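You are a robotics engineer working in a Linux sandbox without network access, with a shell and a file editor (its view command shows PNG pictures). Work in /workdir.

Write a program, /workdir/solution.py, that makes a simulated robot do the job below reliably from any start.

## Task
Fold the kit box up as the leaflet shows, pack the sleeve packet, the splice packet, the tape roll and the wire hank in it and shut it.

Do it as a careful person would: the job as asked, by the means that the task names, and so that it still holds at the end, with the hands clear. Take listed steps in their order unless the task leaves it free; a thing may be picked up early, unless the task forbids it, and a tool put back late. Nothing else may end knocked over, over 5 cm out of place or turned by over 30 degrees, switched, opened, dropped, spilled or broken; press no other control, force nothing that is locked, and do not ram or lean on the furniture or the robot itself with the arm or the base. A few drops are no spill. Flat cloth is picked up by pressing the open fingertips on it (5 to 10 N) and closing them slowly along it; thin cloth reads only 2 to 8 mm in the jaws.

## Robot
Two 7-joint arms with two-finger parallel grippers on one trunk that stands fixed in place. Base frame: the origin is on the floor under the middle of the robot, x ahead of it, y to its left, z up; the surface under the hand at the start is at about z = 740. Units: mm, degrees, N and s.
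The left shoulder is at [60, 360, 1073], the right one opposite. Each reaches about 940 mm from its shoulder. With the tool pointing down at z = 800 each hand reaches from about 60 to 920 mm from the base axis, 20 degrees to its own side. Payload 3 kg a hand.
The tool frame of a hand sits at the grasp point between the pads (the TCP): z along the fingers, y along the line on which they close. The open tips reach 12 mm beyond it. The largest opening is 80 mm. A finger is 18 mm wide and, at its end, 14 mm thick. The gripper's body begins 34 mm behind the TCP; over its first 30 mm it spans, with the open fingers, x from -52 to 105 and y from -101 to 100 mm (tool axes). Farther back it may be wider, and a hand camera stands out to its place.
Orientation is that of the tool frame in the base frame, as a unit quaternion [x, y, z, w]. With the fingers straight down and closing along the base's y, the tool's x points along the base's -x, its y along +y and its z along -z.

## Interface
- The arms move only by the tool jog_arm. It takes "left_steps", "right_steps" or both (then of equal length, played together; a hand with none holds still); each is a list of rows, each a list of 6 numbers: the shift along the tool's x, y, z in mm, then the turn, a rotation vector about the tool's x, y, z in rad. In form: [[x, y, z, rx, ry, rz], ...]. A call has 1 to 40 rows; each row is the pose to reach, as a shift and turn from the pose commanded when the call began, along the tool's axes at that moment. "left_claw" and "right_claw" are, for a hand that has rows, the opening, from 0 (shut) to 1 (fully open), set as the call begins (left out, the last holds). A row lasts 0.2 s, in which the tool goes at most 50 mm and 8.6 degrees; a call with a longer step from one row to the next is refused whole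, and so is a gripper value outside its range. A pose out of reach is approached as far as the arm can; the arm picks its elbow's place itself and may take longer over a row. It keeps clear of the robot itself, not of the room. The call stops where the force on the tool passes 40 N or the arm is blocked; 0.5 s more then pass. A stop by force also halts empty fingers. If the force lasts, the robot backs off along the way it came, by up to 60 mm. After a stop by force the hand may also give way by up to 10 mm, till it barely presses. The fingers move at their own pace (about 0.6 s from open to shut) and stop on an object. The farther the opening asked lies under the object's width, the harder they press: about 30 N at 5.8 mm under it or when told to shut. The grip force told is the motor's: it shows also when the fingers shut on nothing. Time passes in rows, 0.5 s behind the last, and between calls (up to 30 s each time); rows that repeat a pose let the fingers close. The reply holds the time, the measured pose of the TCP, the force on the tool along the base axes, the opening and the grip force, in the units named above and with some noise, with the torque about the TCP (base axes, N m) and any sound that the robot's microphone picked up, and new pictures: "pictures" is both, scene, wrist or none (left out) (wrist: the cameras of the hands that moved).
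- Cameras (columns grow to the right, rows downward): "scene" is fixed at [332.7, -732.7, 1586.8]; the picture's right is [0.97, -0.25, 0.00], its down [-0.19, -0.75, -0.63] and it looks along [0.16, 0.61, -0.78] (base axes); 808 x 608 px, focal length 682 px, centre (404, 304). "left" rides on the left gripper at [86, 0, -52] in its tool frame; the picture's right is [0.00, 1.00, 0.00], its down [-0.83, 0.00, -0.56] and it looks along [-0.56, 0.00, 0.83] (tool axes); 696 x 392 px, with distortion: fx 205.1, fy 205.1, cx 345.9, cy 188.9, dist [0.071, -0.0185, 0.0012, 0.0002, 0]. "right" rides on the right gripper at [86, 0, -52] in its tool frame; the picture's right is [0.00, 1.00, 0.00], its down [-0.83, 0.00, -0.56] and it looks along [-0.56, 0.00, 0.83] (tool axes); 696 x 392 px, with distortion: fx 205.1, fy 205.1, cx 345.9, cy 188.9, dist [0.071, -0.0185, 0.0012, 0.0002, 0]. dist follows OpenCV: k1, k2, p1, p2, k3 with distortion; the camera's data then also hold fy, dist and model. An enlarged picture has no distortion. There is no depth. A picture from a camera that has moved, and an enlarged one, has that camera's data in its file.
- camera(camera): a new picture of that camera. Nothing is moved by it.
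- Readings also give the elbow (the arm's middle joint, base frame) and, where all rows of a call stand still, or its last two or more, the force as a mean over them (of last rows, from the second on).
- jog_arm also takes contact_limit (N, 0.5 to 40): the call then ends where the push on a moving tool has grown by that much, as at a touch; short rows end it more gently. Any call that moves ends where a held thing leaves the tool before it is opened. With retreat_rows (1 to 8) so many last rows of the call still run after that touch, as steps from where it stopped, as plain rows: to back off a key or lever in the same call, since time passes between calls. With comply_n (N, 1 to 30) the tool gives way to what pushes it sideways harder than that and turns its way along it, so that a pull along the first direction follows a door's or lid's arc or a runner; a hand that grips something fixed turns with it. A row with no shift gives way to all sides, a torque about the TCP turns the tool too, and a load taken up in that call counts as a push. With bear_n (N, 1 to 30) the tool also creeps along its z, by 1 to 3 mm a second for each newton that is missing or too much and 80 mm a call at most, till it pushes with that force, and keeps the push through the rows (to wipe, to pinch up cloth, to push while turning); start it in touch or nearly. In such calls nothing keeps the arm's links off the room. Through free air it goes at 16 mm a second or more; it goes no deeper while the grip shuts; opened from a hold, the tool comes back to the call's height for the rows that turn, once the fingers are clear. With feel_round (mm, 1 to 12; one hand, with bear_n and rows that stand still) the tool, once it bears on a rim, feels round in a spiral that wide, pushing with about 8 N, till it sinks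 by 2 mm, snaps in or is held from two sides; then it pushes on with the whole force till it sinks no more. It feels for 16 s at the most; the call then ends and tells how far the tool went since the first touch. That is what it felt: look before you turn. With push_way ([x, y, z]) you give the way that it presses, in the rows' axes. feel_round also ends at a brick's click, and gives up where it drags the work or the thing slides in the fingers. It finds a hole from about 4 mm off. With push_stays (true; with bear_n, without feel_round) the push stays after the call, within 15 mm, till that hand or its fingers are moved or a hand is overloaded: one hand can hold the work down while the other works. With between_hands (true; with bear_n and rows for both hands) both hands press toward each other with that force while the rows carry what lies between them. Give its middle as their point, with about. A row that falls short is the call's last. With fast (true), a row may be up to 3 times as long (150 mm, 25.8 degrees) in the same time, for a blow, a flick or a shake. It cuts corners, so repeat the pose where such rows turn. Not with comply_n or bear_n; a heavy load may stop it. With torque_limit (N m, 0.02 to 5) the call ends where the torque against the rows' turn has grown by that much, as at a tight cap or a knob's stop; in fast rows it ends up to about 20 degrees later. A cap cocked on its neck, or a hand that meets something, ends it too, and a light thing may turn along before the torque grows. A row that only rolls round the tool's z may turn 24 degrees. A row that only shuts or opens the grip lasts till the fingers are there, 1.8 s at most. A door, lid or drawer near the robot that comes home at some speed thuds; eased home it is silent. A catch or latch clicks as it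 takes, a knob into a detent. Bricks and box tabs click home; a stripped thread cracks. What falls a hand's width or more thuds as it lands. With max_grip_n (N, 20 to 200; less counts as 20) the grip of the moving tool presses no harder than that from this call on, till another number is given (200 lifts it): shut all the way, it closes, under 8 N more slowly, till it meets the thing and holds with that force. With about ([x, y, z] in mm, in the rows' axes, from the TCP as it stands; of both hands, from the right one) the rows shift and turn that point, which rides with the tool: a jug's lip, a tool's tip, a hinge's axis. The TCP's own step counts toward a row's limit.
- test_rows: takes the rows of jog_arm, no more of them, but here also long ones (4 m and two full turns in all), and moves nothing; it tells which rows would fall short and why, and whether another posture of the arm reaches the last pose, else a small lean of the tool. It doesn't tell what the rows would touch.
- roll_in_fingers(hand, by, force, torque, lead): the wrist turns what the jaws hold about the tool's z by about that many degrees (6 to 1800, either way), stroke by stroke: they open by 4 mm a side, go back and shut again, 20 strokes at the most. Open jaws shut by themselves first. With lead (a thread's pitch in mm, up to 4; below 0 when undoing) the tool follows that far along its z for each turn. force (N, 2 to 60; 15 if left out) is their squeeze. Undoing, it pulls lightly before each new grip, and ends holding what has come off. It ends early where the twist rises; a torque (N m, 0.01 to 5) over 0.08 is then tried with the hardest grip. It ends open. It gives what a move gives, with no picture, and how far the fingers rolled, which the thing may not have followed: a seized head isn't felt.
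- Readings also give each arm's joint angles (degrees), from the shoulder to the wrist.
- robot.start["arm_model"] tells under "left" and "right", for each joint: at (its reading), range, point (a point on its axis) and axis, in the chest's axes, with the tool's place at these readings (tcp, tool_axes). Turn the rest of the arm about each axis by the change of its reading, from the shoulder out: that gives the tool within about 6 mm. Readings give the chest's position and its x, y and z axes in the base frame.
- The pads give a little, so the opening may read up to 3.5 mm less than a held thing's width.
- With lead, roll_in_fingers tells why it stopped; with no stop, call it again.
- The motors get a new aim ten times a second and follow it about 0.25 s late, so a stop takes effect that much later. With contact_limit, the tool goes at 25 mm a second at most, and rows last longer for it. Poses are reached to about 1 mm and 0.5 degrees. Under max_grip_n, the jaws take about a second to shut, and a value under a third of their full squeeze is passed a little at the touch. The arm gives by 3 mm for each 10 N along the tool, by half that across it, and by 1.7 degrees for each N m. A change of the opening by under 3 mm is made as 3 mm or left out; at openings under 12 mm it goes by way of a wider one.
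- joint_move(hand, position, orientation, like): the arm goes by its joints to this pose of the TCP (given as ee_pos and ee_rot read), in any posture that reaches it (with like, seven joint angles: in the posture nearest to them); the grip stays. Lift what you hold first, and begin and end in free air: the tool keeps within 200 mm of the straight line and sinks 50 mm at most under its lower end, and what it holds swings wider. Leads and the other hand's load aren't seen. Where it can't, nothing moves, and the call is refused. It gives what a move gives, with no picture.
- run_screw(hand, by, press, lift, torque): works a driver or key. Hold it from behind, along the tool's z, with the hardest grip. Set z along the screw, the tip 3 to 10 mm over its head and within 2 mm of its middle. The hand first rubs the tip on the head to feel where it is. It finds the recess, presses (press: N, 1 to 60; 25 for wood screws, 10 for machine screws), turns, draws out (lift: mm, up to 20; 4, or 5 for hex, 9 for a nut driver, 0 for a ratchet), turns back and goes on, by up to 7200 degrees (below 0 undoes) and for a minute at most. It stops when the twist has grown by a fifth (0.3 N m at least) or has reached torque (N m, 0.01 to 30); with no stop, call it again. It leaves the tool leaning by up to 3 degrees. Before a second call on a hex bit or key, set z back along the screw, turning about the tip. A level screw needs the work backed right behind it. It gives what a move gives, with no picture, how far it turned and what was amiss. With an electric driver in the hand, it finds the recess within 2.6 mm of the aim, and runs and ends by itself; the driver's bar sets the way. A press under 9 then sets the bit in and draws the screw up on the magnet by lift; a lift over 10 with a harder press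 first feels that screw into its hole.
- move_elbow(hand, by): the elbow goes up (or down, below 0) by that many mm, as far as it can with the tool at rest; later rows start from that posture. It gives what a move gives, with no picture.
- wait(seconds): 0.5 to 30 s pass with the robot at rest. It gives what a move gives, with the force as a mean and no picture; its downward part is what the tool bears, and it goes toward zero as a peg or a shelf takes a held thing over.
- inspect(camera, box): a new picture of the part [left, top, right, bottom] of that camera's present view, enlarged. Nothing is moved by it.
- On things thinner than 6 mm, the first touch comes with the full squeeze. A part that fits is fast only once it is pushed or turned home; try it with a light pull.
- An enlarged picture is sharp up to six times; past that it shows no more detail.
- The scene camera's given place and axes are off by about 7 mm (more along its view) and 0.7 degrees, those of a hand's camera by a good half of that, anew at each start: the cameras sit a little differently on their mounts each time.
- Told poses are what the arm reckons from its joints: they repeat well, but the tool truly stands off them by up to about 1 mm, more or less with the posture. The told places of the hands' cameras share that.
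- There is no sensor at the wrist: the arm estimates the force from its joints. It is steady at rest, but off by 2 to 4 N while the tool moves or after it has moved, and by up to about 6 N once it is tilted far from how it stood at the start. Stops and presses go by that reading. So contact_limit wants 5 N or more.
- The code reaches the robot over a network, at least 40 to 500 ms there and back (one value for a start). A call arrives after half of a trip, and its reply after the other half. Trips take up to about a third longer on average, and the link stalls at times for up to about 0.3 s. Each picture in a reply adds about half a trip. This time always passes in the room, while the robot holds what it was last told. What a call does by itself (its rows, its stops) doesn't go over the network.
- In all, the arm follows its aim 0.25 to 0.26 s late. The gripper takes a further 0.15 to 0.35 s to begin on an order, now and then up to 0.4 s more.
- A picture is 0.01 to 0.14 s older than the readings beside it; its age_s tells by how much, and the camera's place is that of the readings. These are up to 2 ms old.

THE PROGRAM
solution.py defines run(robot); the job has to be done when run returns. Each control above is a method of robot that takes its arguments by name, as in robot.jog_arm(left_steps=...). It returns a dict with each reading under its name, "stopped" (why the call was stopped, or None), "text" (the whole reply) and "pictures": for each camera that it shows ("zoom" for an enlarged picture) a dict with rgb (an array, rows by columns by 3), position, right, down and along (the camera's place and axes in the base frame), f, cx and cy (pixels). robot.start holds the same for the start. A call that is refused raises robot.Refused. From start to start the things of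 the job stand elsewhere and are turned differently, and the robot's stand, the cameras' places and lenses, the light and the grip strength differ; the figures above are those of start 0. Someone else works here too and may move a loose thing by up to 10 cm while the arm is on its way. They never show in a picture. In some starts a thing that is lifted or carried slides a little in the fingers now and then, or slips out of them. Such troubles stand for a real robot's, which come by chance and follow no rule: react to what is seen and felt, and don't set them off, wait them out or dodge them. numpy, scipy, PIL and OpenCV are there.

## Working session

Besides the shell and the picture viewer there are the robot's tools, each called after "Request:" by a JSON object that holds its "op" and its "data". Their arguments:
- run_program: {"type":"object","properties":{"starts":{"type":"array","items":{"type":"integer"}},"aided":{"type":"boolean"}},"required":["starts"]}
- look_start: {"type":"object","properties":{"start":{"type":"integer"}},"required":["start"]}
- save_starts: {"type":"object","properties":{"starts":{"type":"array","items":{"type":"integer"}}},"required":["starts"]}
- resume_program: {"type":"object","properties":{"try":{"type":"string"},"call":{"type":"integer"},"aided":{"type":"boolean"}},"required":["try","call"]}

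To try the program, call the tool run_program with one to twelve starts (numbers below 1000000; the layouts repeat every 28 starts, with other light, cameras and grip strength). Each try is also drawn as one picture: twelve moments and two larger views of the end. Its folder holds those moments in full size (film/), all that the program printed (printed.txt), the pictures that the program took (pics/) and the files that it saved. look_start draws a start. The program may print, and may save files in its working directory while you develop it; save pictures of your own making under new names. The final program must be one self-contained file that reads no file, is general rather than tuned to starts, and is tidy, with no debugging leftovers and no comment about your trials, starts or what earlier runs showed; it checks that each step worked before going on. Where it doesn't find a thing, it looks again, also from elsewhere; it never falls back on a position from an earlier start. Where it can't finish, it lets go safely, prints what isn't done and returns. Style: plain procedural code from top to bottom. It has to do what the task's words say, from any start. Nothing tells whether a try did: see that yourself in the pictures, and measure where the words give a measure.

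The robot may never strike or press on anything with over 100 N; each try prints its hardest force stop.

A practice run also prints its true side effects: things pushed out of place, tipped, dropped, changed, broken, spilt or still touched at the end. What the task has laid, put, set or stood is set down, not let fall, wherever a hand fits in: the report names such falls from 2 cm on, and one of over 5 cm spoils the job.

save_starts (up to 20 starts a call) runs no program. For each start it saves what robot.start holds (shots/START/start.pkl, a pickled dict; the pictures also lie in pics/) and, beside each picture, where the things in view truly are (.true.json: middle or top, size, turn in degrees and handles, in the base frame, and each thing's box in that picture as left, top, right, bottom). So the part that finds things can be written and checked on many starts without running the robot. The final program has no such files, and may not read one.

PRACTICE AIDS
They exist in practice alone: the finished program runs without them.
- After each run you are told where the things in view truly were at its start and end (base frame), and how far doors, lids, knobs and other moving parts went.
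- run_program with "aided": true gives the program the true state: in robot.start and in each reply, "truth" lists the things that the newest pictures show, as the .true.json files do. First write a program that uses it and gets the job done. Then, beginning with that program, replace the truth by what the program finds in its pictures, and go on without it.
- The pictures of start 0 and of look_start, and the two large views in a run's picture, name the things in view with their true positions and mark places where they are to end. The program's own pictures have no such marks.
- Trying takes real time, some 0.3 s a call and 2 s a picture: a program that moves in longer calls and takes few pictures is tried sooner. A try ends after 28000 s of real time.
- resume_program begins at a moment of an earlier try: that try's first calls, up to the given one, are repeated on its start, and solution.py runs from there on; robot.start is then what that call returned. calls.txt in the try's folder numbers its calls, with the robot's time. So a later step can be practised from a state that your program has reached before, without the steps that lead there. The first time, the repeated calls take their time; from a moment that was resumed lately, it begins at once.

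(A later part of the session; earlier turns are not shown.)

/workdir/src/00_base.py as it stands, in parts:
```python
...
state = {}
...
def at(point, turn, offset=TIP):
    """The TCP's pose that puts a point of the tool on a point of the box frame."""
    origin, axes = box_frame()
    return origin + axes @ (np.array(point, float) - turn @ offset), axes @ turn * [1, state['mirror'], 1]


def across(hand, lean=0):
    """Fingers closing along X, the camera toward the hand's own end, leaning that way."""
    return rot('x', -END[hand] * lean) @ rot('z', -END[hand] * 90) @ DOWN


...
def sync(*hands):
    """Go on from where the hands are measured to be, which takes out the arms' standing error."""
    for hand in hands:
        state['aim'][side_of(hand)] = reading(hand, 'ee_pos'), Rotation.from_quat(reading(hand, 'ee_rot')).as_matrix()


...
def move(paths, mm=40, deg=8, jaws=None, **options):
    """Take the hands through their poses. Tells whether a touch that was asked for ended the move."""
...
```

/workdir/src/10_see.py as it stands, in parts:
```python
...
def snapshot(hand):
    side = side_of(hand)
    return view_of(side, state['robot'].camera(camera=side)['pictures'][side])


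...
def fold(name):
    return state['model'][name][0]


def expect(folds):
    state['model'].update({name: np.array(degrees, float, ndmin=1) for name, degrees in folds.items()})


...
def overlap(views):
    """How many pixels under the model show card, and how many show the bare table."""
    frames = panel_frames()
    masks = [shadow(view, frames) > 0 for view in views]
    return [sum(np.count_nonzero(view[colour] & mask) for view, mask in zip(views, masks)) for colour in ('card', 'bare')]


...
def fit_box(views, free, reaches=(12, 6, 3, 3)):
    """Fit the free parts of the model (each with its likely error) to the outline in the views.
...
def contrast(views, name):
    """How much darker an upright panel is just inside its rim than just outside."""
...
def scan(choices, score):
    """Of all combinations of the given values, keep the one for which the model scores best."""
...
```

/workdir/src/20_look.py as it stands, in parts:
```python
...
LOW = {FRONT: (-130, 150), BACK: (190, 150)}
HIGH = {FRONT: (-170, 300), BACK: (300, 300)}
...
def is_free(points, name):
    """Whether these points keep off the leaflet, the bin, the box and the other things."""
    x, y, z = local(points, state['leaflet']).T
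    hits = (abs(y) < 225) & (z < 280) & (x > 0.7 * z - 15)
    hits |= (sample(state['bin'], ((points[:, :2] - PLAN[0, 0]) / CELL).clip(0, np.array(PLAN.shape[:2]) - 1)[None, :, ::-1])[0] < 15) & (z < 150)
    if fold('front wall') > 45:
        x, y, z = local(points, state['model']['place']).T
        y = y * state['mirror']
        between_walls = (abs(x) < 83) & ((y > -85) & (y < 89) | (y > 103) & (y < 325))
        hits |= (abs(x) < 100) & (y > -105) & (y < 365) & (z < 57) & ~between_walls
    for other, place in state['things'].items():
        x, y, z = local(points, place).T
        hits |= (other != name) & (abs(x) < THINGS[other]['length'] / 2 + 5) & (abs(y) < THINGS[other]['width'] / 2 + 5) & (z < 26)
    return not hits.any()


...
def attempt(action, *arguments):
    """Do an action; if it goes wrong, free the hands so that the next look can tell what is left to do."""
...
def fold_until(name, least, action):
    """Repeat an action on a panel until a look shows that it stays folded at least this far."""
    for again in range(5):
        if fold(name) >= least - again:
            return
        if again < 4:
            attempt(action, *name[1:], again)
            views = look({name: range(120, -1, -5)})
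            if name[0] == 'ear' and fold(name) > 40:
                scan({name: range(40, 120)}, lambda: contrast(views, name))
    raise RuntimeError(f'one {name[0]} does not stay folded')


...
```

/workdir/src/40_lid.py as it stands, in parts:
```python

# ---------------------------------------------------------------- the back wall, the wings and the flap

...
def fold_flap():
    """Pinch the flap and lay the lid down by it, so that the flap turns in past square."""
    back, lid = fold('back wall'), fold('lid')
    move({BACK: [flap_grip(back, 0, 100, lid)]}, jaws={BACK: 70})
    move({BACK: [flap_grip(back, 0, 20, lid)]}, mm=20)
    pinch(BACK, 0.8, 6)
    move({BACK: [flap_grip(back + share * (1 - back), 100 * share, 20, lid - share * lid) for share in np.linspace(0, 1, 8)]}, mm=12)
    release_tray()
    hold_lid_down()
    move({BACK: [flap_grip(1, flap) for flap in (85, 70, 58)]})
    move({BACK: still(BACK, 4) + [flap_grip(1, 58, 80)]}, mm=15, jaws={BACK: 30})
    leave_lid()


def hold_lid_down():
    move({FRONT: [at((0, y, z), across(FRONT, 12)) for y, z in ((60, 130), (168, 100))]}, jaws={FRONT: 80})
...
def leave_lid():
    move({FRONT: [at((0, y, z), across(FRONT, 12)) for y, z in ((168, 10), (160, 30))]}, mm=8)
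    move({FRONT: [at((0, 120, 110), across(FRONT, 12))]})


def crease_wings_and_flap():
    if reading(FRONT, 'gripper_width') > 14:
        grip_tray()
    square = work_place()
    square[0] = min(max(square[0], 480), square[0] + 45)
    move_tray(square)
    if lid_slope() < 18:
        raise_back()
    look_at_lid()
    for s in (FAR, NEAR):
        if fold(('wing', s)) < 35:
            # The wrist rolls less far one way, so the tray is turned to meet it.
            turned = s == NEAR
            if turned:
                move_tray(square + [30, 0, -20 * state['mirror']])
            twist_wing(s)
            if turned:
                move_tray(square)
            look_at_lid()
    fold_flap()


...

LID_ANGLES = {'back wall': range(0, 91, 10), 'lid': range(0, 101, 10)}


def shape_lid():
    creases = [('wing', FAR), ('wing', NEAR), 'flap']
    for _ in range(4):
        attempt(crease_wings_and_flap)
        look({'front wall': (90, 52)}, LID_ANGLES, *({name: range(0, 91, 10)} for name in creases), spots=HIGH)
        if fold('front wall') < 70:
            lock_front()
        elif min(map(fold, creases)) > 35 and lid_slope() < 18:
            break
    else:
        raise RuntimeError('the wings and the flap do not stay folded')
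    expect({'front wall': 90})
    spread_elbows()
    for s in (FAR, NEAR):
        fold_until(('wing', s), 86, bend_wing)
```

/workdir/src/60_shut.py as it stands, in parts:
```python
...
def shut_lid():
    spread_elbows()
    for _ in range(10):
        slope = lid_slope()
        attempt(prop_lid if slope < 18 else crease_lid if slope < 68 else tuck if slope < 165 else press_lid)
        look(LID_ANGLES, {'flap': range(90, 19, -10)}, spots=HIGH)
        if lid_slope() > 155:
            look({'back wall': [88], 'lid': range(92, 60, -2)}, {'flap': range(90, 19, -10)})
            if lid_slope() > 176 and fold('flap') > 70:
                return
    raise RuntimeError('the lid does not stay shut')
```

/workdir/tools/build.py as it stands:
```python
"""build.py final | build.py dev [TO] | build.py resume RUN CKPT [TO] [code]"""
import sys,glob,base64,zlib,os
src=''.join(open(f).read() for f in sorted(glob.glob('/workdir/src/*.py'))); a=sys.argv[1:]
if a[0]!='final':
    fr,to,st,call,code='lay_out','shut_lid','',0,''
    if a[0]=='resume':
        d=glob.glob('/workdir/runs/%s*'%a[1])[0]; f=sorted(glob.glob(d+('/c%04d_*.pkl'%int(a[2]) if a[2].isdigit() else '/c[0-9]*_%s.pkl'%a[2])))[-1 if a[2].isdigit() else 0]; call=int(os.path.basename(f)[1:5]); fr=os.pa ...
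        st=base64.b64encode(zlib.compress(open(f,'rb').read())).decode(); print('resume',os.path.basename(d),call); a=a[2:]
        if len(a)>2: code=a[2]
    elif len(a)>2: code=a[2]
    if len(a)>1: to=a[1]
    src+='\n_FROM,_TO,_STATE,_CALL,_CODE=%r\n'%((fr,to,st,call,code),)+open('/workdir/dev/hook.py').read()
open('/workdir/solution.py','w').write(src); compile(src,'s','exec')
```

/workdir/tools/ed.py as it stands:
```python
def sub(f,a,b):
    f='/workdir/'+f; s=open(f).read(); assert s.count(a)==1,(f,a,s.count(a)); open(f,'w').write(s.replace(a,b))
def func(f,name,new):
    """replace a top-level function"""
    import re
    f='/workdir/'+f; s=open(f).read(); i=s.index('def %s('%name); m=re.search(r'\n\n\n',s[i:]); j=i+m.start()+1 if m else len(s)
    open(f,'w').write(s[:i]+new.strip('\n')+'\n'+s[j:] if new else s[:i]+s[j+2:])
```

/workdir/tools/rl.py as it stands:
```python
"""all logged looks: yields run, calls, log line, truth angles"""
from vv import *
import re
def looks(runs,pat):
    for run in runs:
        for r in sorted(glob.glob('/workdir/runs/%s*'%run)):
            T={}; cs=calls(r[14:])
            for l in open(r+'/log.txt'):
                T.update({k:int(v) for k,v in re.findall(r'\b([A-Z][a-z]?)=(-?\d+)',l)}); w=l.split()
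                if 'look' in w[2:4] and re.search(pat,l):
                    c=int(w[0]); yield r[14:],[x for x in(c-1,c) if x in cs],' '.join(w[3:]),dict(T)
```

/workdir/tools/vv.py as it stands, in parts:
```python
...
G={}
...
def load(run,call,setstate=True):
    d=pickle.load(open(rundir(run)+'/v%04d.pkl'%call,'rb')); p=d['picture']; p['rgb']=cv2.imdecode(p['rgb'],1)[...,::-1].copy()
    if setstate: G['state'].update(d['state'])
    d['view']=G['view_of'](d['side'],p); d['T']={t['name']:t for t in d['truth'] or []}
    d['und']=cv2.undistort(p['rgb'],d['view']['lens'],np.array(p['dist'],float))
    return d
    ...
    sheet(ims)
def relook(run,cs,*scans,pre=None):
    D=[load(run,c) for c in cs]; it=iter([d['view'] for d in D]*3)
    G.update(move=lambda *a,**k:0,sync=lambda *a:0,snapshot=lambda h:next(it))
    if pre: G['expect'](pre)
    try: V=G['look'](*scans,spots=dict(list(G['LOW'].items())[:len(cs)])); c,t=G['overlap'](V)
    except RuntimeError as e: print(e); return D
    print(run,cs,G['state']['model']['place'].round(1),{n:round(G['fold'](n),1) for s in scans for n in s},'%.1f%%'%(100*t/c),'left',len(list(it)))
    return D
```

```bash
cd /workdir/tools && cat > e.py <<'E'
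from ed import *
f='src/20_look.py'
func(f,'look','''
def look(*scans, spots=LOW, guesses=({},)):
    """Measure where the box lies and how far the folds named in the scans stand, starting from each guess.

    A hand that has no spot to look from is holding the box in its place."""
    def cover():
        return np.subtract(*overlap(views))

    def settle(start):
        expect(start)
        for reaches in ((30, 16, 8), (8, 4, 3)):
            for choices in scans:
                scan(choices, cover)
            agree = fit_box(views, free, reaches)
        return agree, {name: model[name] for name in free}

    model = state['model']
    free = {'place': (20, 20, 5) if len(spots) > 1 else (2, 1, 0.5),
            **{name: 2.5 for choices in scans for name in choices}, **dict.fromkeys(guesses[0], 4)}
    before = {name: model[name] for name in free}
    for again in range(3):
        move({hand: [at((0, y, height + 30 * again), across(hand))] * 2 for hand, (y, height) in spots.items()}, jaws=dict.fromkeys(spots, 80))
        sync(*spots)
        views = [snapshot(hand) for hand in spots]
        for step in (30, 10) if again and len(spots) > 1 else ():
            scan({'place': [model['place'] + np.multiply(shift, (step, step, step / 3))
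                            for shift in itertools.product(range(-3, 4), range(-3, 4), range(-2, 3))]}, cover)
        starts = [{**before, 'place': model['place'], **guess} for guess in guesses]
        agree, best = max(map(settle, starts), key=lambda result: result[0])
        expect(best)
        card, table = overlap(views)
        if agree > 25 * len(views) and table < (0.04 + 0.01 * again) * card:
            return views
        expect({'place': before['place']})
    raise RuntimeError('the box does not look as it should')
''')
sub(f,"""            attempt(action, *name[1:], again)
            views = look({name: range(120, -1, -5)})
            if name[0] == 'ear' and fold(name) > 40:
                scan({name: range(40, 120)}, lambda: contrast(views, name))
""","""            done = attempt(action, *name[1:], again)
            views = look({name: range(120, -1, -5)})
            if name[0] == 'ear' and fold(name) > 22:
                # From here on an ear stands before other card, and only its shading tells how far it has turned.
                scan({name: range(least if done and again else 25, 106)}, lambda: contrast(views, name))
""")
sub('src/40_lid.py',"LID_ANGLES = {'back wall': range(0, 91, 10), 'lid': range(0, 101, 10)}\n\n\n","""def look_from_above(*scans):
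    look({'lid': range(0, 101, 5)}, *scans, spots=HIGH, guesses=[{'back wall': degrees} for degrees in (0, 26, 50, 70, 88)])


""")
sub('src/40_lid.py',"look({'front wall': (90, 52)}, LID_ANGLES, *({name: range(0, 91, 10)} for name in creases), spots=HIGH)","look_from_above({'front wall': (90, 52)}, *({name: range(0, 91, 10)} for name in creases))")
sub('src/40_lid.py',"    leave_lid()\n\n\ndef hold_lid_down","    expect({'flap': 58})\n    leave_lid()\n\n\ndef hold_lid_down")
sub('src/60_shut.py',"look(LID_ANGLES, {'flap': range(90, 19, -10)}, spots=HIGH)","look_from_above({'flap': (58, 86)})")
E
python e.py; sed -i 's/def relook(run,cs,\*scans,pre=None):/def relook(run,cs,*scans,pre=None,fn=None):/' vv.py; cat > rl2.py <<'E'
from rl import *
import time
np.set_printoptions(precision=0,suppress=True,linewidth=200)
fit=G['fit_box']; A=[]
def fb(v,f,r):
    a=fit(v,f,r)
    if r[0]==8: A.append((a,int(G['fold']('back wall')),int(G['fold']('lid'))))
    return a
G['fit_box']=fb
for r,cs,l,T in looks(sys.argv[1:],r'look +(front :\S+ )?back w:\S+ lid:\S+ (wing|flap:\S+ n)|FAIL look'):
    if len(cs)<2: continue
    D=[load(r,c) for c in cs]; it=iter([d['view'] for d in D]*3); G.update(move=lambda *a,**k:0,sync=lambda *a:0,snapshot=lambda h:next(it)); A.clear(); t=time.time()
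    G['expect']({'flap':58 if T.get('Fl',0)>30 else 0})
    try:
        if 'front' in l: G['look_from_above']({'front wall':(90,52)},*({n:range(0,91,10)} for n in[('wing',1),('wing',-1),'flap']))
        else: G['look_from_above']({'flap':(58,86)})
    except RuntimeError: print('FAILED')
    c,b=G['overlap']([d['view'] for d in D])
    print(r[9:],cs[1],[T.get(k) for k in('B','L','Fl')],np.array([G['fold'](k) for k in('back wall','lid','flap')]),D[0]['T']['kit box']['centre'][:2]-G['state']['model']['place'][:2],'%.1f%%'%(100*b/c),str(A).replace(', ',' '),'%.1fs'%(time.time()-t))
E
python rl2.py 052 059 060 062
```

```text
10 309 [0, -1, 58] [ 2. -3. 59.] [ 0. -0.] 0.1% [(420 0 0) (421 2 -2) (206 74 100) (272 93 98) (298 97 94)] 0.9s
10 439 [26, -1, 58] [24.  0. 62.] [0. 2.] 0.2% [(367 10 17) (414 24 0) (187 66 -7) (362 63 107) (343 70 102)] 1.0s
10 458 [50, 45, 58] [48. 49. 56.] [1. 2.] 0.4% [(214 20 80) (316 44 52) (343 47 48) (255 59 32) (204 70 17)] 1.0s
10 484 [88, 94, 86] [ 69. 104.  87.] [0. 1.] 3.0% [(131 23 107) (243 50 107) (419 68 103) (361 91 99) (361 91 90)] 1.0s
12 369 [2, -1, 58] [ 1.  0. 54.] [0. 0.] 0.8% [(434 0 0) (428 2 -1) (246 74 100) (316 94 98) (307 94 98)] 0.9s
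12 504 [27, -1, 58] [25.  0. 59.] [1. 0.] 1.8% [(334 7 22) (412 25 0) (267 73 95) (347 64 107) (314 94 84)] 1.0s
12 520 [50, 45, 58] [48. 48. 55.] [ 1. -1.] 1.5% [(212 23 76) (304 47 47) (304 48 46) (260 58 32) (216 70 17)] 0.9s
12 539 [88, 93, 86] [87. 91. 61.] [ 1. -0.] 2.4% [(150 23 107) (224 50 107) (305 74 96) (405 86 91) (327 86 95)] 0.9s
12 542 [88, 93, 86] [87. 92. 57.] [1. 0.] 2.5% [(115 11 50) (115 29 30) (152 74 98) (301 86 92) (349 86 91)] 1.0s
31 334 [2, -1, 58] [ 2. -2. 58.] [-1. -0.] 0.2% [(420 0 0) (425 2 -1) (213 73 100) (277 93 98) (300 96 96)] 1.0s
31 463 [26, -1, 58] [20.  6. 57.] [-1.  1.] 0.4% [(374 11 17) (396 20 5) (345 63 107) (350 63 107) (303 95 83)] 1.0s
31 479 [50, 45, 58] [50. 45. 58.] [-1. -1.] 0.6% [(182 23 76) (305 48 47) (335 50 45) (280 60 32) (231 70 17)] 1.0s
31 498 [88, 93, 87] [88. 90. 64.] [-1.  1.] 0.9% [(126 23 107) (248 50 107) (384 73 100) (418 87 89) (403 87 89)] 1.0s
31 501 [88, 93, 87] [89. 90. 82.] [-1.  1.] 0.5% [(114 9 78) (104 13 79) (122 49 107) (278 88 101) (330 88 89)] 1.0s
33 314 [None, -1, 58] [ 2. -0. 57.] [ 3. 15.] 1.8% [(181 -3 7) (184 2 0) (156 73 99) (160 75 106) (171 83 92)] 1.2s
33 322 [1, -1, 58] [ 8. -7. 50.] [ 4. 15.] 1.4% [(207 8 -7) (207 8 -7) (178 73 99) (182 75 97) (184 75 97)] 1.0s
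33 330 [1, -1, 58] [ 8. -7. 50.] [ 3. 14.] 1.3% [(204 8 -7) (199 8 -7) (175 73 98) (177 77 95) (183 76 96)] 1.0s
33 338 [1, -1, 58] [ 8. -7. 50.] [ 3. 14.] 1.3% [(214 8 -7) (212 8 -7) (161 73 98) (177 79 94) (176 80 93)] 1.0s
41 340 [None, -1, 58] [ 2. -3. 59.] [-0. -1.] 0.7% [(390 2 -2) (390 2 -3) (156 74 107) (264 94 96) (276 97 92)] 1.0s
41 484 [None, -1, 58] [19.  3. 59.] [ 1. -2.] 1.6% [(363 7 17) (386 18 3) (204 74 95) (291 63 107) (222 96 90)] 1.0s
41 500 [50, 45, 58] [51. 45. 57.] [ 0. -5.] 1.4% [(146 13 72) (259 43 52) (287 51 45) (286 53 42) (202 71 17)] 1.0s
41 520 [88, 94, 86] [ 74. 100.  58.] [-0. -3.] 4.8% [(119 23 98) (200 36 106) (362 73 100) (362 90 87) (304 90 90) (119 23 98) (200 36 106) (362 73 100) (362 90 87) (304 90 90)] 2.7s
41 523 [88, 94, 86] [89. 90. 83.] [ 0. -2.] 2.0% [(59 11 50) (133 49 21) (162 74 99) (274 88 101) (322 88 89)] 0.9s
37 360 [None, -2, 59] [ 1. -1. 59.] [-1. -0.] 0.6% [(377 0 0) (247 8 7) (337 62 107) (335 62 107) (258 92 93)] 1.6s
37 490 [24, -2, 59] [25. -1. 59.] [-1.  0.] 1.1% [(325 10 17) (378 24 -1) (313 63 107) (306 63 107) (269 77 97)] 1.0s
37 512 [51, 46, 59] [49. 47. 55.] [-1. -0.] 1.8% [(171 19 67) (226 36 57) (318 49 46) (299 56 41) (183 80 17)] 1.0s
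48 386 [2, -1, 59] [-0.  0. 57.] [0. 1.] 0.5% [(419 0 0) (293 8 10) (368 64 107) (353 64 107) (321 95 93)] 1.8s
48 535 [26, -1, 59] [22.  3. 51.] [0. 2.] 1.4% [(391 10 17) (452 21 3) (209 65 -7) (374 64 107) (344 94 85)] 1.0s
48 551 [50, 45, 59] [48. 47. 59.] [0. 1.] 1.3% [(192 23 75) (244 44 52) (298 47 47) (248 55 37) (171 69 17)] 1.0s
48 580 [88, 94, 86] [ 70. 103.  58.] [1. 1.] 4.0% [(141 23 107) (261 49 107) (411 70 103) (368 88 100) (376 88 100) (141 23 107) (261 49 107) (411 70 103) (368 88 100) (376 88 100)] 2.8s
48 583 [88, 94, 86] [89. 89. 83.] [ 1. -0.] 0.9% [(87 12 94) (140 49 48) (157 59 107) (293 88 92) (332 89 89)] 1.1s
50 320 [None, None, None] [33. -2.  0.] [-2. -1.] 1.4% [(284 12 22) (374 32 -2) (363 33 -2) (332 62 107) (283 87 91)] 1.8s
50 338 [None, -1, None] [32. -3. -0.] [-1. -0.] 1.5% [(302 15 17) (358 32 -3) (370 32 -3) (344 62 107) (283 88 91)] 1.8s
50 356 [None, -1, None] [32. -4.  0.] [-2. -1.] 1.5% [(315 14 17) (372 32 -3) (367 32 -3) (316 61 107) (297 88 90)] 1.9s
50 373 [None, -1, None] [30. -2.  0.] [-1.  0.] 1.5% [(312 14 17) (366 30 -2) (361 30 -2) (117 66 44) (302 87 92)] 1.9s
```

```bash
cd /workdir/tools && cat > e.py <<'E'
from ed import *
f='src/20_look.py'
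sub(f,"""        return agree, {name: model[name] for name in free}
""","""        card, table = overlap(views)
        good = agree > 25 * len(views) and table < (0.04 + 0.01 * again) * card
        return card - 3 * table + 3 * agree, good, {name: model[name] for name in free}
""")
sub(f,"""        agree, best = max(map(settle, starts), key=lambda result: result[0])
        expect(best)
        card, table = overlap(views)
        if agree > 25 * len(views) and table < (0.04 + 0.01 * again) * card:
""","""        _, good, best = max(map(settle, starts), key=lambda result: result[0])
        expect(best)
        if good:
""")
sub('tools/rl2.py',"if r[0]==8: A.append((a,","if r[0]==8: c,t=G['overlap'](v); A.append((int(c-3*t+3*a)//100,")
sub('tools/rl2.py',"str(A).replace","str(sorted(A)[::-1][:4]).replace")
E
python e.py; python rl2.py 052 059 060 062
```

```text
10 309 [0, -1, 58] [-0. -0. 58.] [ 0. -0.] 0.1% [(367 2 -2) (367 0 0) (154 97 94) (153 93 98)] 1.3s
10 439 [26, -1, 58] [24.  0. 62.] [0. 2.] 0.2% [(297 24 0) (294 10 17) (120 63 107) (119 70 102)] 1.3s
10 458 [50, 45, 58] [48. 49. 56.] [1. 2.] 0.4% [(263 47 48) (259 44 52) (247 59 32) (241 70 17)] 1.4s
10 484 [88, 94, 86] [ 92. 100.  86.] [0. 1.] 0.2% [(157 91 99) (157 91 90) (147 68 103) (102 50 107)] 1.3s
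12 369 [2, -1, 58] [ 1.  0. 54.] [0. 0.] 0.8% [(354 2 -1) (354 0 0) (148 94 98) (148 94 98)] 1.3s
12 504 [27, -1, 58] [25.  0. 59.] [1. 0.] 1.8% [(268 25 0) (265 7 22) (107 64 107) (103 94 84)] 1.2s
12 520 [50, 45, 58] [48. 47. 56.] [ 1. -1.] 1.4% [(300 48 46) (299 47 47) (290 58 32) (287 70 17)] 1.2s
12 539 [88, 93, 86] [87. 91. 61.] [ 1. -0.] 2.4% [(142 86 91) (139 86 95) (120 74 96) (85 50 107)] 1.2s
12 542 [88, 93, 86] [87. 92. 57.] [1. 0.] 2.5% [(326 86 91) (325 86 92) (265 74 98) (-669 29 30)] 1.2s
31 334 [2, -1, 58] [ 2. -2. 58.] [-1. -0.] 0.2% [(366 2 -1) (366 0 0) (151 96 96) (150 93 98)] 1.2s
31 463 [26, -1, 58] [20.  6. 57.] [-1.  1.] 0.4% [(291 20 5) (290 11 17) (114 63 107) (114 63 107)] 1.2s
31 479 [50, 45, 58] [49. 48. 55.] [-1. -0.] 0.6% [(313 50 45) (313 48 47) (312 60 32) (305 70 17)] 1.2s
31 498 [88, 93, 87] [88. 90. 64.] [-1.  1.] 0.9% [(153 87 89) (152 87 89) (144 73 100) (95 50 107)] 1.3s
31 501 [88, 93, 87] [89. 90. 82.] [-1.  1.] 0.5% [(356 88 89) (325 88 101) (148 49 107) (-369 13 79)] 1.2s
33 314 [None, -1, 58] [-4.  7. 57.] [-5. 15.] 1.6% [(321 -3 7) (320 2 0) (160 75 106) (147 83 92)] 1.4s
33 322 [1, -1, 58] [ 8. -7. 50.] [ 4. 15.] 1.4% [(335 8 -7) (334 8 -7) (156 75 97) (156 75 97)] 1.3s
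33 330 [1, -1, 58] [ 8. -7. 50.] [ 3. 14.] 1.3% [(338 8 -7) (338 8 -7) (155 77 95) (155 76 96)] 1.3s
33 338 [1, -1, 58] [ 8. -7. 50.] [ 3. 14.] 1.3% [(340 8 -7) (339 8 -7) (155 80 93) (155 79 94)] 1.3s
41 340 [None, -1, 58] [ 2. -3. 59.] [-0. -1.] 0.7% [(341 2 -2) (341 2 -3) (137 97 92) (122 74 107)] 1.2s
41 484 [None, -1, 58] [ 8. 18. 51.] [ 1. -3.] 0.6% [(274 7 17) (266 18 3) (106 63 107) (101 96 90)] 1.2s
41 500 [50, 45, 58] [51. 45. 57.] [ 0. -5.] 1.4% [(281 53 42) (281 51 45) (270 43 52) (259 71 17)] 1.2s
41 520 [88, 94, 86] [90. 90. 86.] [-0. -4.] 2.8% [(135 90 90) (131 90 87) (128 73 100) (25 36 106)] 1.2s
41 523 [88, 94, 86] [89. 90. 83.] [ 0. -2.] 2.0% [(330 88 89) (301 88 101) (277 74 99) (-281 49 21)] 1.2s
37 360 [None, -2, 59] [ 1. -1. 59.] [-1. -0.] 0.6% [(340 0 0) (267 8 7) (149 62 107) (149 62 107)] 2.0s
37 490 [24, -2, 59] [10. 18. 50.] [-1. -1.] 0.4% [(273 10 17) (270 24 -1) (102 63 107) (102 63 107)] 1.3s
37 512 [51, 46, 59] [49. 47. 55.] [-1. -0.] 1.8% [(194 49 46) (192 56 41) (178 80 17) (171 36 57)] 1.3s
48 386 [2, -1, 59] [-0.  0. 57.] [0. 1.] 0.5% [(353 0 0) (282 8 10) (153 64 107) (150 64 107)] 2.2s
48 535 [26, -1, 59] [22.  3. 51.] [0. 2.] 1.4% [(274 21 3) (271 10 17) (100 64 107) (97 94 85)] 1.2s
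48 551 [50, 45, 59] [48. 47. 59.] [0. 1.] 1.3% [(279 47 47) (278 55 37) (276 44 52) (257 69 17)] 1.2s
48 580 [88, 94, 86] [ 89. 100.  86.] [1. 1.] 1.7% [(147 88 100) (147 88 100) (138 70 103) (94 49 107)] 1.2s
48 583 [88, 94, 86] [89. 89. 83.] [ 1. -0.] 0.9% [(356 89 89) (353 88 92) (254 59 107) (-194 49 48)] 1.2s
50 320 [None, None, None] [33. -2.  0.] [-2. -1.] 1.2% [(366 33 -2) (365 12 22) (364 32 -2) (147 62 107)] 2.0s
50 338 [None, -1, None] [15. 18.  3.] [-1. -2.] 0.9% [(369 32 -3) (369 15 17) (367 32 -3) (146 62 107)] 2.0s
50 356 [None, -1, None] [15. 18.  3.] [-2. -4.] 1.1% [(370 32 -3) (370 32 -3) (370 14 17) (147 61 107)] 2.0s
50 373 [None, -1, None] [14. 18.  3.] [-1. -2.] 1.0% [(372 14 17) (370 30 -2) (369 30 -2) (141 87 92)] 2.1s
```

```bash
cd /workdir/tools && cat > e.py <<'E'
from ed import *
f='src/20_look.py'
func(f,'look','''
def look(*scans, spots=LOW, either=({},)):
    """Measure where the box lies and how far the folds named in the scans stand, and in the best of the rival scans.

    A hand that has no spot to look from is holding the box in its place."""
    def cover():
        return np.subtract(*overlap(views))

    def settle(rival):
        expect(start)
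        for reaches in ((30, 16, 8), (8, 4, 3)):
            for choices in (rival, *scans):
                scan(choices, cover)
            agree = fit_box(views, free, reaches)
        card, table = overlap(views)
        good = agree > 25 * len(views) and table < (0.04 + 0.01 * again) * card
        return card - 3 * table + 6 * agree, good, {name: model[name] for name in free}

    model = state['model']
    free = {'place': (20, 20, 5) if len(spots) > 1 else (2, 1, 0.5), **{name: 2.8 for choices in (*either, *scans) for name in choices}}
    before = {name: model[name] for name in free}
    for again in range(3):
        move({hand: [at((0, y, height + 30 * again), across(hand))] * 2 for hand, (y, height) in spots.items()}, jaws=dict.fromkeys(spots, 80))
        sync(*spots)
        views = [snapshot(hand) for hand in spots]
        for step in (30, 10) if again and len(spots) > 1 else ():
            scan({'place': [model['place'] + np.multiply(shift, (step, step, step / 3))
                            for shift in itertools.product(range(-3, 4), range(-3, 4), range(-2, 3))]}, cover)
        start = {name: model[name] for name in free}
        _, good, best = max(map(settle, either), key=lambda result: result[0])
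        expect(best if good else before)
        if good:
            return views
    raise RuntimeError('the box does not look as it should')
''')
func('src/40_lid.py','look_from_above','''
def look_from_above(*scans):
    """The lid's crease is either still straight or has taken a fold."""
    creased = [{'back wall': [degrees], 'lid': range(32, 93, 5)} for degrees in (32, 50, 69, 88)]
    look(*scans, spots=HIGH, either=[{'back wall': range(0, 61, 5), 'lid': [0]}] + creased)
''')
E
python e.py; python rl2.py 052 059 060 062 | cut -c1-100
```

```text
10 309 [0, -1, 58] [ 0. -0. 58.] [ 1. -0.] 0.1% [(367 0 0) (154 96 95) (135 77 100) (19 31 92)] 1.0s
10 439 [26, -1, 58] [24.  0. 62.] [0. 2.] 0.2% [(297 24 0) (154 23 23) (114 88 92) (102 77 93)] 1.0s
10 458 [50, 45, 58] [48. 49. 56.] [1. 2.] 0.4% [(263 47 48) (250 40 56) (247 60 31) (209 68 8)] 1.0s
10 484 [88, 94, 86] [92. 92. 86.] [0. 1.] 0.3% [(157 91 92) (145 72 100) (97 58 100) (31 40 100)] 1.
12 369 [2, -1, 58] [ 1.  0. 54.] [0. 0.] 0.8% [(354 0 0) (148 94 97) (129 77 100) (79 58 100)] 1.0s
12 504 [27, -1, 58] [25.  0. 59.] [1. 0.] 1.8% [(268 25 0) (134 23 23) (102 93 92) (86 77 92)] 1.0s
12 520 [50, 45, 58] [48. 47. 56.] [ 1. -1.] 1.4% [(300 48 46) (293 40 56) (290 60 30) (260 68 8)] 1.
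12 539 [88, 93, 86] [86. 91. 86.] [ 1. -0.] 2.8% [(138 86 91) (120 77 93) (82 58 100) (21 40 100)] 1
12 542 [88, 93, 86] [87. 95. 86.] [1. 0.] 2.5% [(324 86 94) (255 77 94) (-388 58 83) (-544 58 0)] 0.
31 334 [2, -1, 58] [ 0.  0. 58.] [-1.  0.] 0.2% [(366 0 0) (151 96 96) (132 77 100) (78 58 100)] 1.0
31 463 [26, -1, 58] [21.  5. 58.] [-1.  1.] 0.4% [(291 20 5) (109 95 92) (96 77 92) (-69 40 40)] 1.0
31 479 [50, 45, 58] [50. 45. 58.] [-1. -1.] 0.6% [(313 50 45) (312 60 32) (294 40 56) (273 68 8)] 1.
31 498 [88, 93, 87] [88. 92. 86.] [-1.  1.] 1.0% [(151 87 92) (135 77 94) (91 58 100) (15 37 100)] 1
31 501 [88, 93, 87] [89. 94. 86.] [-1.  1.] 0.5% [(355 88 93) (292 77 95) (-173 49 65) (-230 63 0)] 
33 314 [None, -1, 58] [-4.  8. 56.] [ 3. 15.] 1.5% [(322 -4 7) (158 81 100) (153 77 100) (71 51 96)]
33 322 [1, -1, 58] [ 8. -8. 50.] [ 4. 15.] 1.4% [(335 8 -7) (156 79 94) (156 75 97) (96 51 100)] 1.1
33 330 [1, -1, 58] [ 8. -8. 50.] [ 4. 14.] 1.4% [(338 8 -7) (155 81 93) (155 77 96) (96 51 100)] 1.2
33 338 [1, -1, 58] [ 8. -8. 50.] [ 3. 14.] 1.3% [(340 8 -7) (155 77 95) (154 84 90) (96 51 100)] 1.2
41 340 [None, -1, 58] [ 2. -3. 59.] [-0. -1.] 0.7% [(341 2 -2) (136 96 93) (119 77 100) (46 24 99)] 
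41 484 [None, -1, 58] [19.  3. 59.] [ 1. -2.] 1.6% [(267 19 3) (99 95 92) (78 77 92) (-52 58 75)] 1.
41 500 [50, 45, 58] [51. 46. 57.] [-0. -5.] 1.4% [(281 51 45) (279 60 33) (259 40 53) (234 79 23)] 1
41 520 [88, 94, 86] [90. 92. 86.] [-0. -4.] 2.8% [(135 90 92) (124 75 97) (10 40 99) (9 41 100)] 1.1
41 523 [88, 94, 86] [89. 94. 86.] [ 0. -2.] 1.9% [(329 88 93) (267 77 95) (101 58 100) (-250 63 0)] 
37 360 [None, -2, 59] [ 1. -1. 59.] [-1. -0.] 0.6% [(340 0 0) (140 86 93) (128 77 92) (113 23 99)] 1
37 490 [24, -2, 59] [25. -1. 59.] [-1.  0.] 1.1% [(270 24 -1) (98 79 96) (82 77 92) (-140 32 40)] 1.
37 512 [51, 46, 59] [49. 47. 55.] [-1.  0.] 2.0% [(193 60 38) (193 49 46) (180 40 55) (168 79 23)] 1
48 386 [2, -1, 59] [-0.  0. 57.] [0. 1.] 0.5% [(353 0 0) (149 88 89) (132 77 93) (73 23 98)] 1.8s
48 535 [26, -1, 59] [22.  3. 50.] [0. 2.] 1.4% [(274 21 3) (122 23 23) (97 89 92) (83 77 93)] 1.0s
48 551 [50, 45, 59] [48. 47. 59.] [0. 1.] 1.4% [(279 47 47) (278 60 33) (267 40 56) (225 79 23)] 1.1
48 580 [88, 94, 86] [89. 92. 86.] [1. 1.] 1.8% [(147 88 92) (127 77 94) (63 50 100) (22 40 99)] 1.1s
48 583 [88, 94, 86] [89. 95. 86.] [ 1. -0.] 1.0% [(353 89 94) (286 77 95) (-175 68 0) (-190 49 40)] 
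50 320 [None, None, None] [33. -3.  2.] [-2. -1.] 1.4% [(364 33 -2) (142 87 90) (-33 41 68) (-34 65 
50 338 [None, -1, None] [32. -3. -0.] [-1. -0.] 1.4% [(368 32 -3) (142 88 90) (-18 41 71) (-37 66 45
50 356 [None, -1, None] [32. -3. -0.] [-2. -1.] 1.4% [(370 32 -3) (143 88 88) (3 49 58) (-37 64 47)]
50 373 [None, -1, None] [30. -2.  0.] [-1.  0.] 1.5% [(369 30 -2) (142 86 90) (-7 41 63) (-38 67 45)
```

```bash
cd /workdir/tools && cat > e.py <<'E'
from ed import *
sub('src/40_lid.py',"square[0] = min(max(square[0], 480), square[0] + 45)","square[0] = np.clip(square[0], min(480, square[0] + 45), max(550, state['edge'] + 105))")
E
python e.py; cd .. && python tools/build.py dev
```

```text
(no output)
```

Request:
{"op": "run_program", "data": {"starts": [149,61,50,113], "aided": true}}

```text
start 149: the program ran to its end; ended at 1077 s after 537 calls; force stops 0; side effects: none; picture: runs/066_start149/film.png
truly, at the start (base frame, mm): kit box middle [514.0, -173.0, 741.0], turned 13.0 degrees; sleeve packet middle [757.0, -417.0, 750.0], turned 9.0 degrees; kit box inside top [513.0, -171.0, 743.0], turned 13.0 degrees; splice packet middle [689.0, -102.0, 750.0], turned -91.0 degrees; tape roll middle [550.0, 339.0, 749.0], turned -76.0 degrees; wire hank middle [432.0, 272.0, 750.0], turned -15.0 degrees; kit box right lid wing middle [565.0, 90.0, 741.0], turned to 0.0 degrees (shut 90.0, open 0.0); kit box front wall middle [541.0, -293.0, 741.0], turned to -0.0 degrees (shut 90.0, open 0.0); kit box wall top middle [547.0, -322.0, 741.0], turned to 0.0 degrees (shut 90.0, open 0.0); kit box left front ear middle [425.0, -318.0, 741.0], turned to -0.0 degrees (shut 90.0, open 0.0); kit box inner wall middle [554.0, -351.0, 741.0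], turned to 0.0 degrees (shut 90.0, open 0.0); kit box right back ear middle [602.0, -27.0, 741.0], turned to 0.0 degrees (shut 90.0, open 0.0); kit box left side middle [398.0, -199.0, 741.0], turned to 0.0 degrees (shut 90.0, open 0.0); kit box right front ear middle [656.0, -266.0, 741.0], turned to 0.0 degrees (shut 90.0, open 0.0); kit box lid middle [461.0, 63.0, 741.0], turned to 0.0 degrees (shut 90.0, open 0.0); kit box right side middle [629.0, -147.0, 741.0], turned to 0.0 degrees (shut 90.0, open 0.0)
truly, at the end (base frame, mm): kit box wall top middle [536.0, -169.0, 795.0], turned to 89.6 degrees (shut 90.0, open 0.0); kit box front wall middle [536.0, -172.0, 768.0], turned to 89.5 degrees (shut 90.0, open 0.0); kit box lid flap middle [536.0, -160.0, 771.0], turned to 87.0 degrees (shut 90.0, open 0.0); kit box inner wall middle [536.0, -165.0, 768.0], turned to 89.6 degrees (shut 90.0, open 0.0); kit box back wall middle [535.0, 23.0, 768.0], turned to 87.6 degrees (shut 90.0, open 0.0); kit box lid middle [536.0, -68.0, 794.0], turned to 92.8 degrees (shut 90.0, open 0.0); kit box right lid wing middle [623.0, -71.0, 773.0], turned to 89.6 degrees (shut 90.0, open 0.0); kit box left lid wing middle [448.0, -72.0, 773.0], turned to 88.0 degrees (shut 90.0, open 0.0); kit box left side middle [444.0, -76.0, 768.0], turned to 89.3 degrees (shut 90.0, open 0.0); kit box right side middle [627.0, -75.0, 768.0], turned to 89.3 degrees (shut 90.0, open 0.0); leaflet middle [890.0, -105.0, 873.0], turned -94.0 degrees
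truly, parts that move: kit box right lid wing turns from 90 (shut) to 0 (open) degrees: 0 at the start, 0 to 154.7 on the way, 89.6 at the end; kit box front wall turns from 90 (shut) to 0 (open) degrees: -0 at the start, -0.3 to 92.6 on the way, 89.5 at the end; kit box wall top turns from 90 (shut) to 0 (open) degrees: 0 at the start, -0.1 to 96.8 on the way, 89.6 at the end; kit box left front ear turns from 90 (shut) to 0 (open) degrees: -0 at the start, -6.7 to 151.5 on the way, 89.6 at the end; kit box inner wall turns from 90 (shut) to 0 (open) degrees: 0 at the start, 0 to 111 on the way, 89.6 at the end; kit box right back ear turns from 90 (shut) to 0 (open) degrees: 0 at the start, -6 to 148.1 on the way, 89.5 at the end; kit box left side turns from 90 (shut) to 0 (open) degrees: 0 at the start, 0 to 139.3 on the way, 89.3 at the end; kit box right front ear turns from 90 (shut) to 0 (open) degrees: 0 at the start, -5.8 to 147.7 on the way, 89.6 at the end
The kit box is folded, packed and shut.

start 61: the program ran to its end; ended at 245 s after 163 calls; force stops 0; side effects: none; picture: runs/066_start61/film.png
truly, at the start (base frame, mm): kit box middle [563.0, -153.0, 741.0], turned 3.0 degrees; sleeve packet middle [869.0, -411.0, 750.0], turned -21.0 degrees; kit box inside top [563.0, -152.0, 743.0], turned 3.0 degrees; splice packet middle [721.0, -553.0, 750.0], turned 56.0 degrees; tape roll middle [724.0, 359.0, 749.0], turned -77.0 degrees; wire hank middle [831.0, 207.0, 750.0], turned -71.0 degrees; kit box lid middle [549.0, 88.0, 741.0], turned to 0.0 degrees (shut 90.0, open 0.0); kit box inner wall middle [573.0, -336.0, 741.0], turned to -0.0 degrees (shut 90.0, open 0.0); kit box lid flap middle [543.0, 201.0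, 741.0], turned to 0.0 degrees (shut 90.0, open 0.0); kit box wall top middle [571.0, -306.0, 741.0], turned to -0.0 degrees (shut 90.0, open 0.0); kit box left lid wing middle [442.0, 85.0, 741.0], turned to 0.0 degrees (shut 90.0, open 0.0); kit box right lid wing middle [657.0, 97.0, 741.0], turned to 0.0 degrees (shut 90.0, open 0.0); kit box front wall middle [569.0, -276.0, 741.0], turned to -0.0 degrees (shut 90.0, open 0.0); kit box back wall middle [556.0, -30.0, 741.0], turned to -0.0 degrees (shut 90.0, open 0.0); kit box left front ear middle [452.0, -282.0, 741.0], turned to -0.0 degrees (shut 90.0, open 0.0); kit box left back ear middle [438.0, -37.0, 741.0], turned to 0.0 degrees (shut 90.0, open 0.0)
truly, at the end (base frame, mm): kit box middle [589.0, -77.0, 742.0], turned 7.0 degrees; sleeve packet middle [869.0, -411.0, 750.0], turned -21.0 degrees; kit box inside top [589.0, -75.0, 743.0], turned 7.0 degrees; splice packet middle [721.0, -553.0, 750.0], turned 56.0 degrees; tape roll middle [724.0, 359.0, 749.0], turned -77.0 degrees; wire hank middle [831.0, 207.0, 750.0], turned -71.0 degrees; kit box wall top middle [606.0, -229.0, 742.0], turned to 0.1 degrees (shut 90.0, open 0.0); kit box lid middle [561.0, 163.0, 742.0], turned to 0.0 degrees (shut 90.0, open 0.0); kit box inner wall middle [610.0, -258.0, 742.0], turned to 0.0 degrees (shut 90.0, open 0.0); kit box front wall middle [603.0, -199.0, 742.0], turned to 0.0 degrees (shut 90.0, open 0.0); kit box back wall middle [575.0, 46.0, 741.0], turned to -0.0 degrees (shut 90.0, open 0.0); kit box right lid wing middle [668.0, 179.0, 742.0], turned to 1.4 degrees (shut 90.0, open 0.0); kit box left lid wing middle [454.0, 154.0, 742.0], turned to 0.7 degrees (shut 90.0, open 0.0); kit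 box left front ear middle [485.0, -212.0, 742.0], turned to 0.2 degrees (shut 90.0, open 0.0); kit box right front ear middle [720.0, -185.0, 745.0], turned to 0.1 degrees (shut 90.0, open 0.0); kit box lid flap middle [548.0, 276.0, 742.0], turned to -0.0 degrees (shut 90.0, open 0.0)
truly, parts that move: kit box lid turns from 90 (shut) to 0 (open) degrees: 0 at the start, 0 to 0.7 on the way, 0 at the end; kit box inner wall turns from 90 (shut) to 0 (open) degrees: -0 at the start, -0 to 0.1 on the way, 0 at the end; kit box lid flap turns from 90 (shut) to 0 (open) degrees: 0 at the start, 0 to 0.1 on the way, -0 at the end; kit box wall top turns from 90 (shut) to 0 (open) degrees: -0 at the start, -0 to 0.2 on the way, 0.1 at the end; kit box left lid wing turns from 90 (shut) to 0 (open) degrees: 0 at the start, 0 to 0.8 on the way, 0.7 at the end; kit box right lid wing turns from 90 (shut) to 0 (open) degrees: 0 at the start, 0 to 1.9 on the way, 1.4 at the end; kit box front wall turns from 90 (shut) to 0 (open) degrees: -0 at the start, -0 to 0.9 on the way, 0 at the end; kit box back wall turns from 90 (shut) to 0 (open) degrees: -0 at the start, -0 to 6.3 on the way, -0 at the end
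Stopped, as one side does not stay folded. Not done: raising the side walls, turning the ears in, locking the front wall, folding the back wall, the wings and the flap, packing the things, shutting the lid.

start 50: the program ran to its end; ended at 1103 s after 560 calls; force stops 0; side effects: none; picture: runs/066_start50/film.png
truly, at the start (base frame, mm): kit box middle [568.0, -83.0, 741.0], turned -4.0 degrees; sleeve packet middle [850.0, -406.0, 750.0], turned 152.0 degrees; kit box inside top [568.0, -81.0, 743.0], turned -4.0 degrees; splice packet middle [564.0, -400.0, 750.0], turned 131.0 degrees; tape roll middle [735.0, 342.0, 749.0], turned 98.0 degrees; wire hank middle [493.0, 312.0, 750.0], turned 74.0 degrees; kit box inner wall middle [557.0, -265.0, 741.0], turned to 0.0 degrees (shut 90.0, open 0.0); kit box left front ear middle [443.0, -198.0, 741.0], turned to -0.0 degrees (shut 90.0, open 0.0); kit box wall top middle [559.0, -236.0, 741.0], turned to -0.0 degrees (shut 90.0, open 0.0); kit box lid middle [583.0, 158.0, 741.0], turned to 0.0 degrees (shut 90.0, open 0.0); kit box right lid wing middle [691.0, 155.0, 741.0], turned to 0.0 degrees (shut 90.0, open 0.0); kit box front wall middle [561.0, -206.0, 741.0], turned to -0.0 degrees (shut 90.0, open 0.0); kit box lid flap middle [590.0, 271.0, 741.0], turned to 0.0 degrees (shut 90.0, open 0.0); kit box back wall middle [576.0, 40.0, 741.0], turned to -0.0 degrees (shut 90.0, open 0.0); kit box right back ear middle [694.0, 32.0, 741.0], turned to 0.0 degrees (shut 90.0, open 0.0); kit box left lid wing middle [476.0, 168.0, 741.0], turned to 0.0 degrees (shut 90.0, open 0.0)
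truly, at the end (base frame, mm): kit box wall top middle [569.0, -168.0, 795.0], turned to 89.0 degrees (shut 90.0, open 0.0); kit box front wall middle [569.0, -172.0, 768.0], turned to 89.5 degrees (shut 90.0, open 0.0); kit box inner wall middle [569.0, -165.0, 769.0], turned to 90.3 degrees (shut 90.0, open 0.0); kit box lid flap middle [569.0, -160.0, 768.0], turned to 86.1 degrees (shut 90.0, open 0.0); kit box back wall middle [562.0, 23.0, 768.0], turned to 87.7 degrees (shut 90.0, open 0.0); kit box lid middle [565.0, -68.0, 792.0], turned to 93.7 degrees (shut 90.0, open 0.0); kit box right lid wing middle [653.0, -68.0, 771.0], turned to 88.5 degrees (shut 90.0, open 0.0); kit box right side middle [657.0, -71.0, 768.0], turned to 89.5 degrees (shut 90.0, open 0.0); kit box left lid wing middle [478.0, -74.0, 771.0], turned to 88.0 degrees (shut 90.0, open 0.0); kit box left side middle [474.0, -78.0, 768.0], turned to 89.5 degrees (shut 90.0, open 0.0); leaflet middle [967.0, 21.0, 873.0], turned -81.0 degrees
truly, parts that move: kit box inner wall turns from 90 (shut) to 0 (open) degrees: 0 at the start, 0 to 111.4 on the way, 90.3 at the end; kit box left front ear turns from 90 (shut) to 0 (open) degrees: -0 at the start, -14 to 150.7 on the way, 89.6 at the end; kit box wall top turns from 90 (shut) to 0 (open) degrees: -0 at the start, -0 to 95.7 on the way, 89 at the end; kit box lid turns from 90 (shut) to 0 (open) degrees: 0 at the start, -1.9 to 93.7 on the way, 93.7 at the end; kit box right lid wing turns from 90 (shut) to 0 (open) degrees: 0 at the start, -0.2 to 152.5 on the way, 88.5 at the end; kit box front wall turns from 90 (shut) to 0 (open) degrees: -0 at the start, -2.4 to 91.9 on the way, 89.5 at the end; kit box lid flap turns from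 90 (shut) to 0 (open) degrees: 0 at the start, -15.2 to 99.9 on the way, 86.1 at the end; kit box back wall turns from 90 (shut) to 0 (open) degrees: -0 at the start, -0.5 to 89.6 on the way, 87.7 at the end
The kit box is folded, packed and shut.

start 113: the program ran to its end; ended at 1118 s after 523 calls; force stops 0; side effects: none; picture: runs/066_start113/film.png
truly, at the start (base frame, mm): kit box middle [559.0, 43.0, 741.0], turned 174.0 degrees; sleeve packet middle [747.0, -366.0, 750.0], turned 81.0 degrees; kit box inside top [559.0, 41.0, 743.0], turned 174.0 degrees; splice packet middle [531.0, -458.0, 750.0], turned -159.0 degrees; tape roll middle [604.0, 347.0, 749.0], turned -108.0 degrees; wire hank middle [592.0, 471.0, 750.0], turned 151.0 degrees; kit box inner wall middle [579.0, 224.0, 741.0], turned to -0.0 degrees (shut 90.0, open 0.0); kit box wall top middle [575.0, 195.0, 741.0], turned to -0.0 degrees (shut 90.0, open 0.0); kit box front wall middle [572.0, 165.0, 741.0], turned to -0.0 degrees (shut 90.0, open 0.0); kit box lid middle [533.0, -197.0, 741.0], turned to 0.0 degrees (shut 90.0, open 0.0); kit box back wall middle [546.0, -80.0, 741.0], turned to -0.0 degrees (shut 90.0, open 0.0); kit box left front ear middle [690.0, 152.0, 741.0], turned to -0.0 degrees (shut 90.0, open 0.0); kit box right lid wing middle [426.0, -189.0, 741.0], turned to 0.0 degrees (shut 90.0, open 0.0); kit box left lid wing middle [640.0, -212.0, 741.0], turned to 0.0 degrees (shut 90.0, open 0.0); kit box right back ear middle [429.0, -66.0, 741.0], turned to 0.0 degrees (shut 90.0, open 0.0); kit box right front ear middle [455.0, 177.0, 741.0], turned to -0.0 degrees (shut 90.0, open 0.0)
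truly, at the end (base frame, mm): kit box wall top middle [537.0, 172.0, 795.0], turned to 88.9 degrees (shut 90.0, open 0.0); kit box front wall middle [537.0, 176.0, 768.0], turned to 89.5 degrees (shut 90.0, open 0.0); kit box inner wall middle [537.0, 169.0, 769.0], turned to 90.3 degrees (shut 90.0, open 0.0); kit box back wall middle [536.0, -19.0, 768.0], turned to 87.7 degrees (shut 90.0, open 0.0); kit box lid middle [537.0, 72.0, 791.0], turned to 94.1 degrees (shut 90.0, open 0.0); kit box right lid wing middle [449.0, 75.0, 770.0], turned to 88.8 degrees (shut 90.0, open 0.0); kit box right side middle [445.0, 80.0, 768.0], turned to 89.6 degrees (shut 90.0, open 0.0); kit box left lid wing middle [624.0, 74.0, 770.0], turned to 89.5 degrees (shut 90.0, open 0.0); kit box left side middle [628.0, 78.0, 768.0], turned to 89.6 degrees (shut 90.0, open 0.0); leaflet middle [902.0, 18.0, 873.0], turned -84.0 degrees
truly, parts that move: kit box inner wall turns from 90 (shut) to 0 (open) degrees: -0 at the start, -0 to 110.4 on the way, 90.3 at the end; kit box wall top turns from 90 (shut) to 0 (open) degrees: -0 at the start, -0.1 to 89.7 on the way, 88.9 at the end; kit box front wall turns from 90 (shut) to 0 (open) degrees: -0 at the start, -4.7 to 92.5 on the way, 89.5 at the end; kit box lid turns from 90 (shut) to 0 (open) degrees: 0 at the start, -1.7 to 94.1 on the way, 94.1 at the end; kit box back wall turns from 90 (shut) to 0 (open) degrees: -0 at the start, -0.4 to 89.2 on the way, 87.7 at the end; kit box left front ear turns from 90 (shut) to 0 (open) degrees: -0 at the start, -4.1 to 148.5 on the way, 89.6 at the end; kit box right lid wing turns from 90 (shut) to 0 (open) degrees: 0 at the start, 0 to 153 on the way, 88.8 at the end; kit box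 left lid wing turns from 90 (shut) to 0 (open) degrees: 0 at the start, 0 to 154.3 on the way, 89.5 at the end
The kit box is folded, packed and shut.
```

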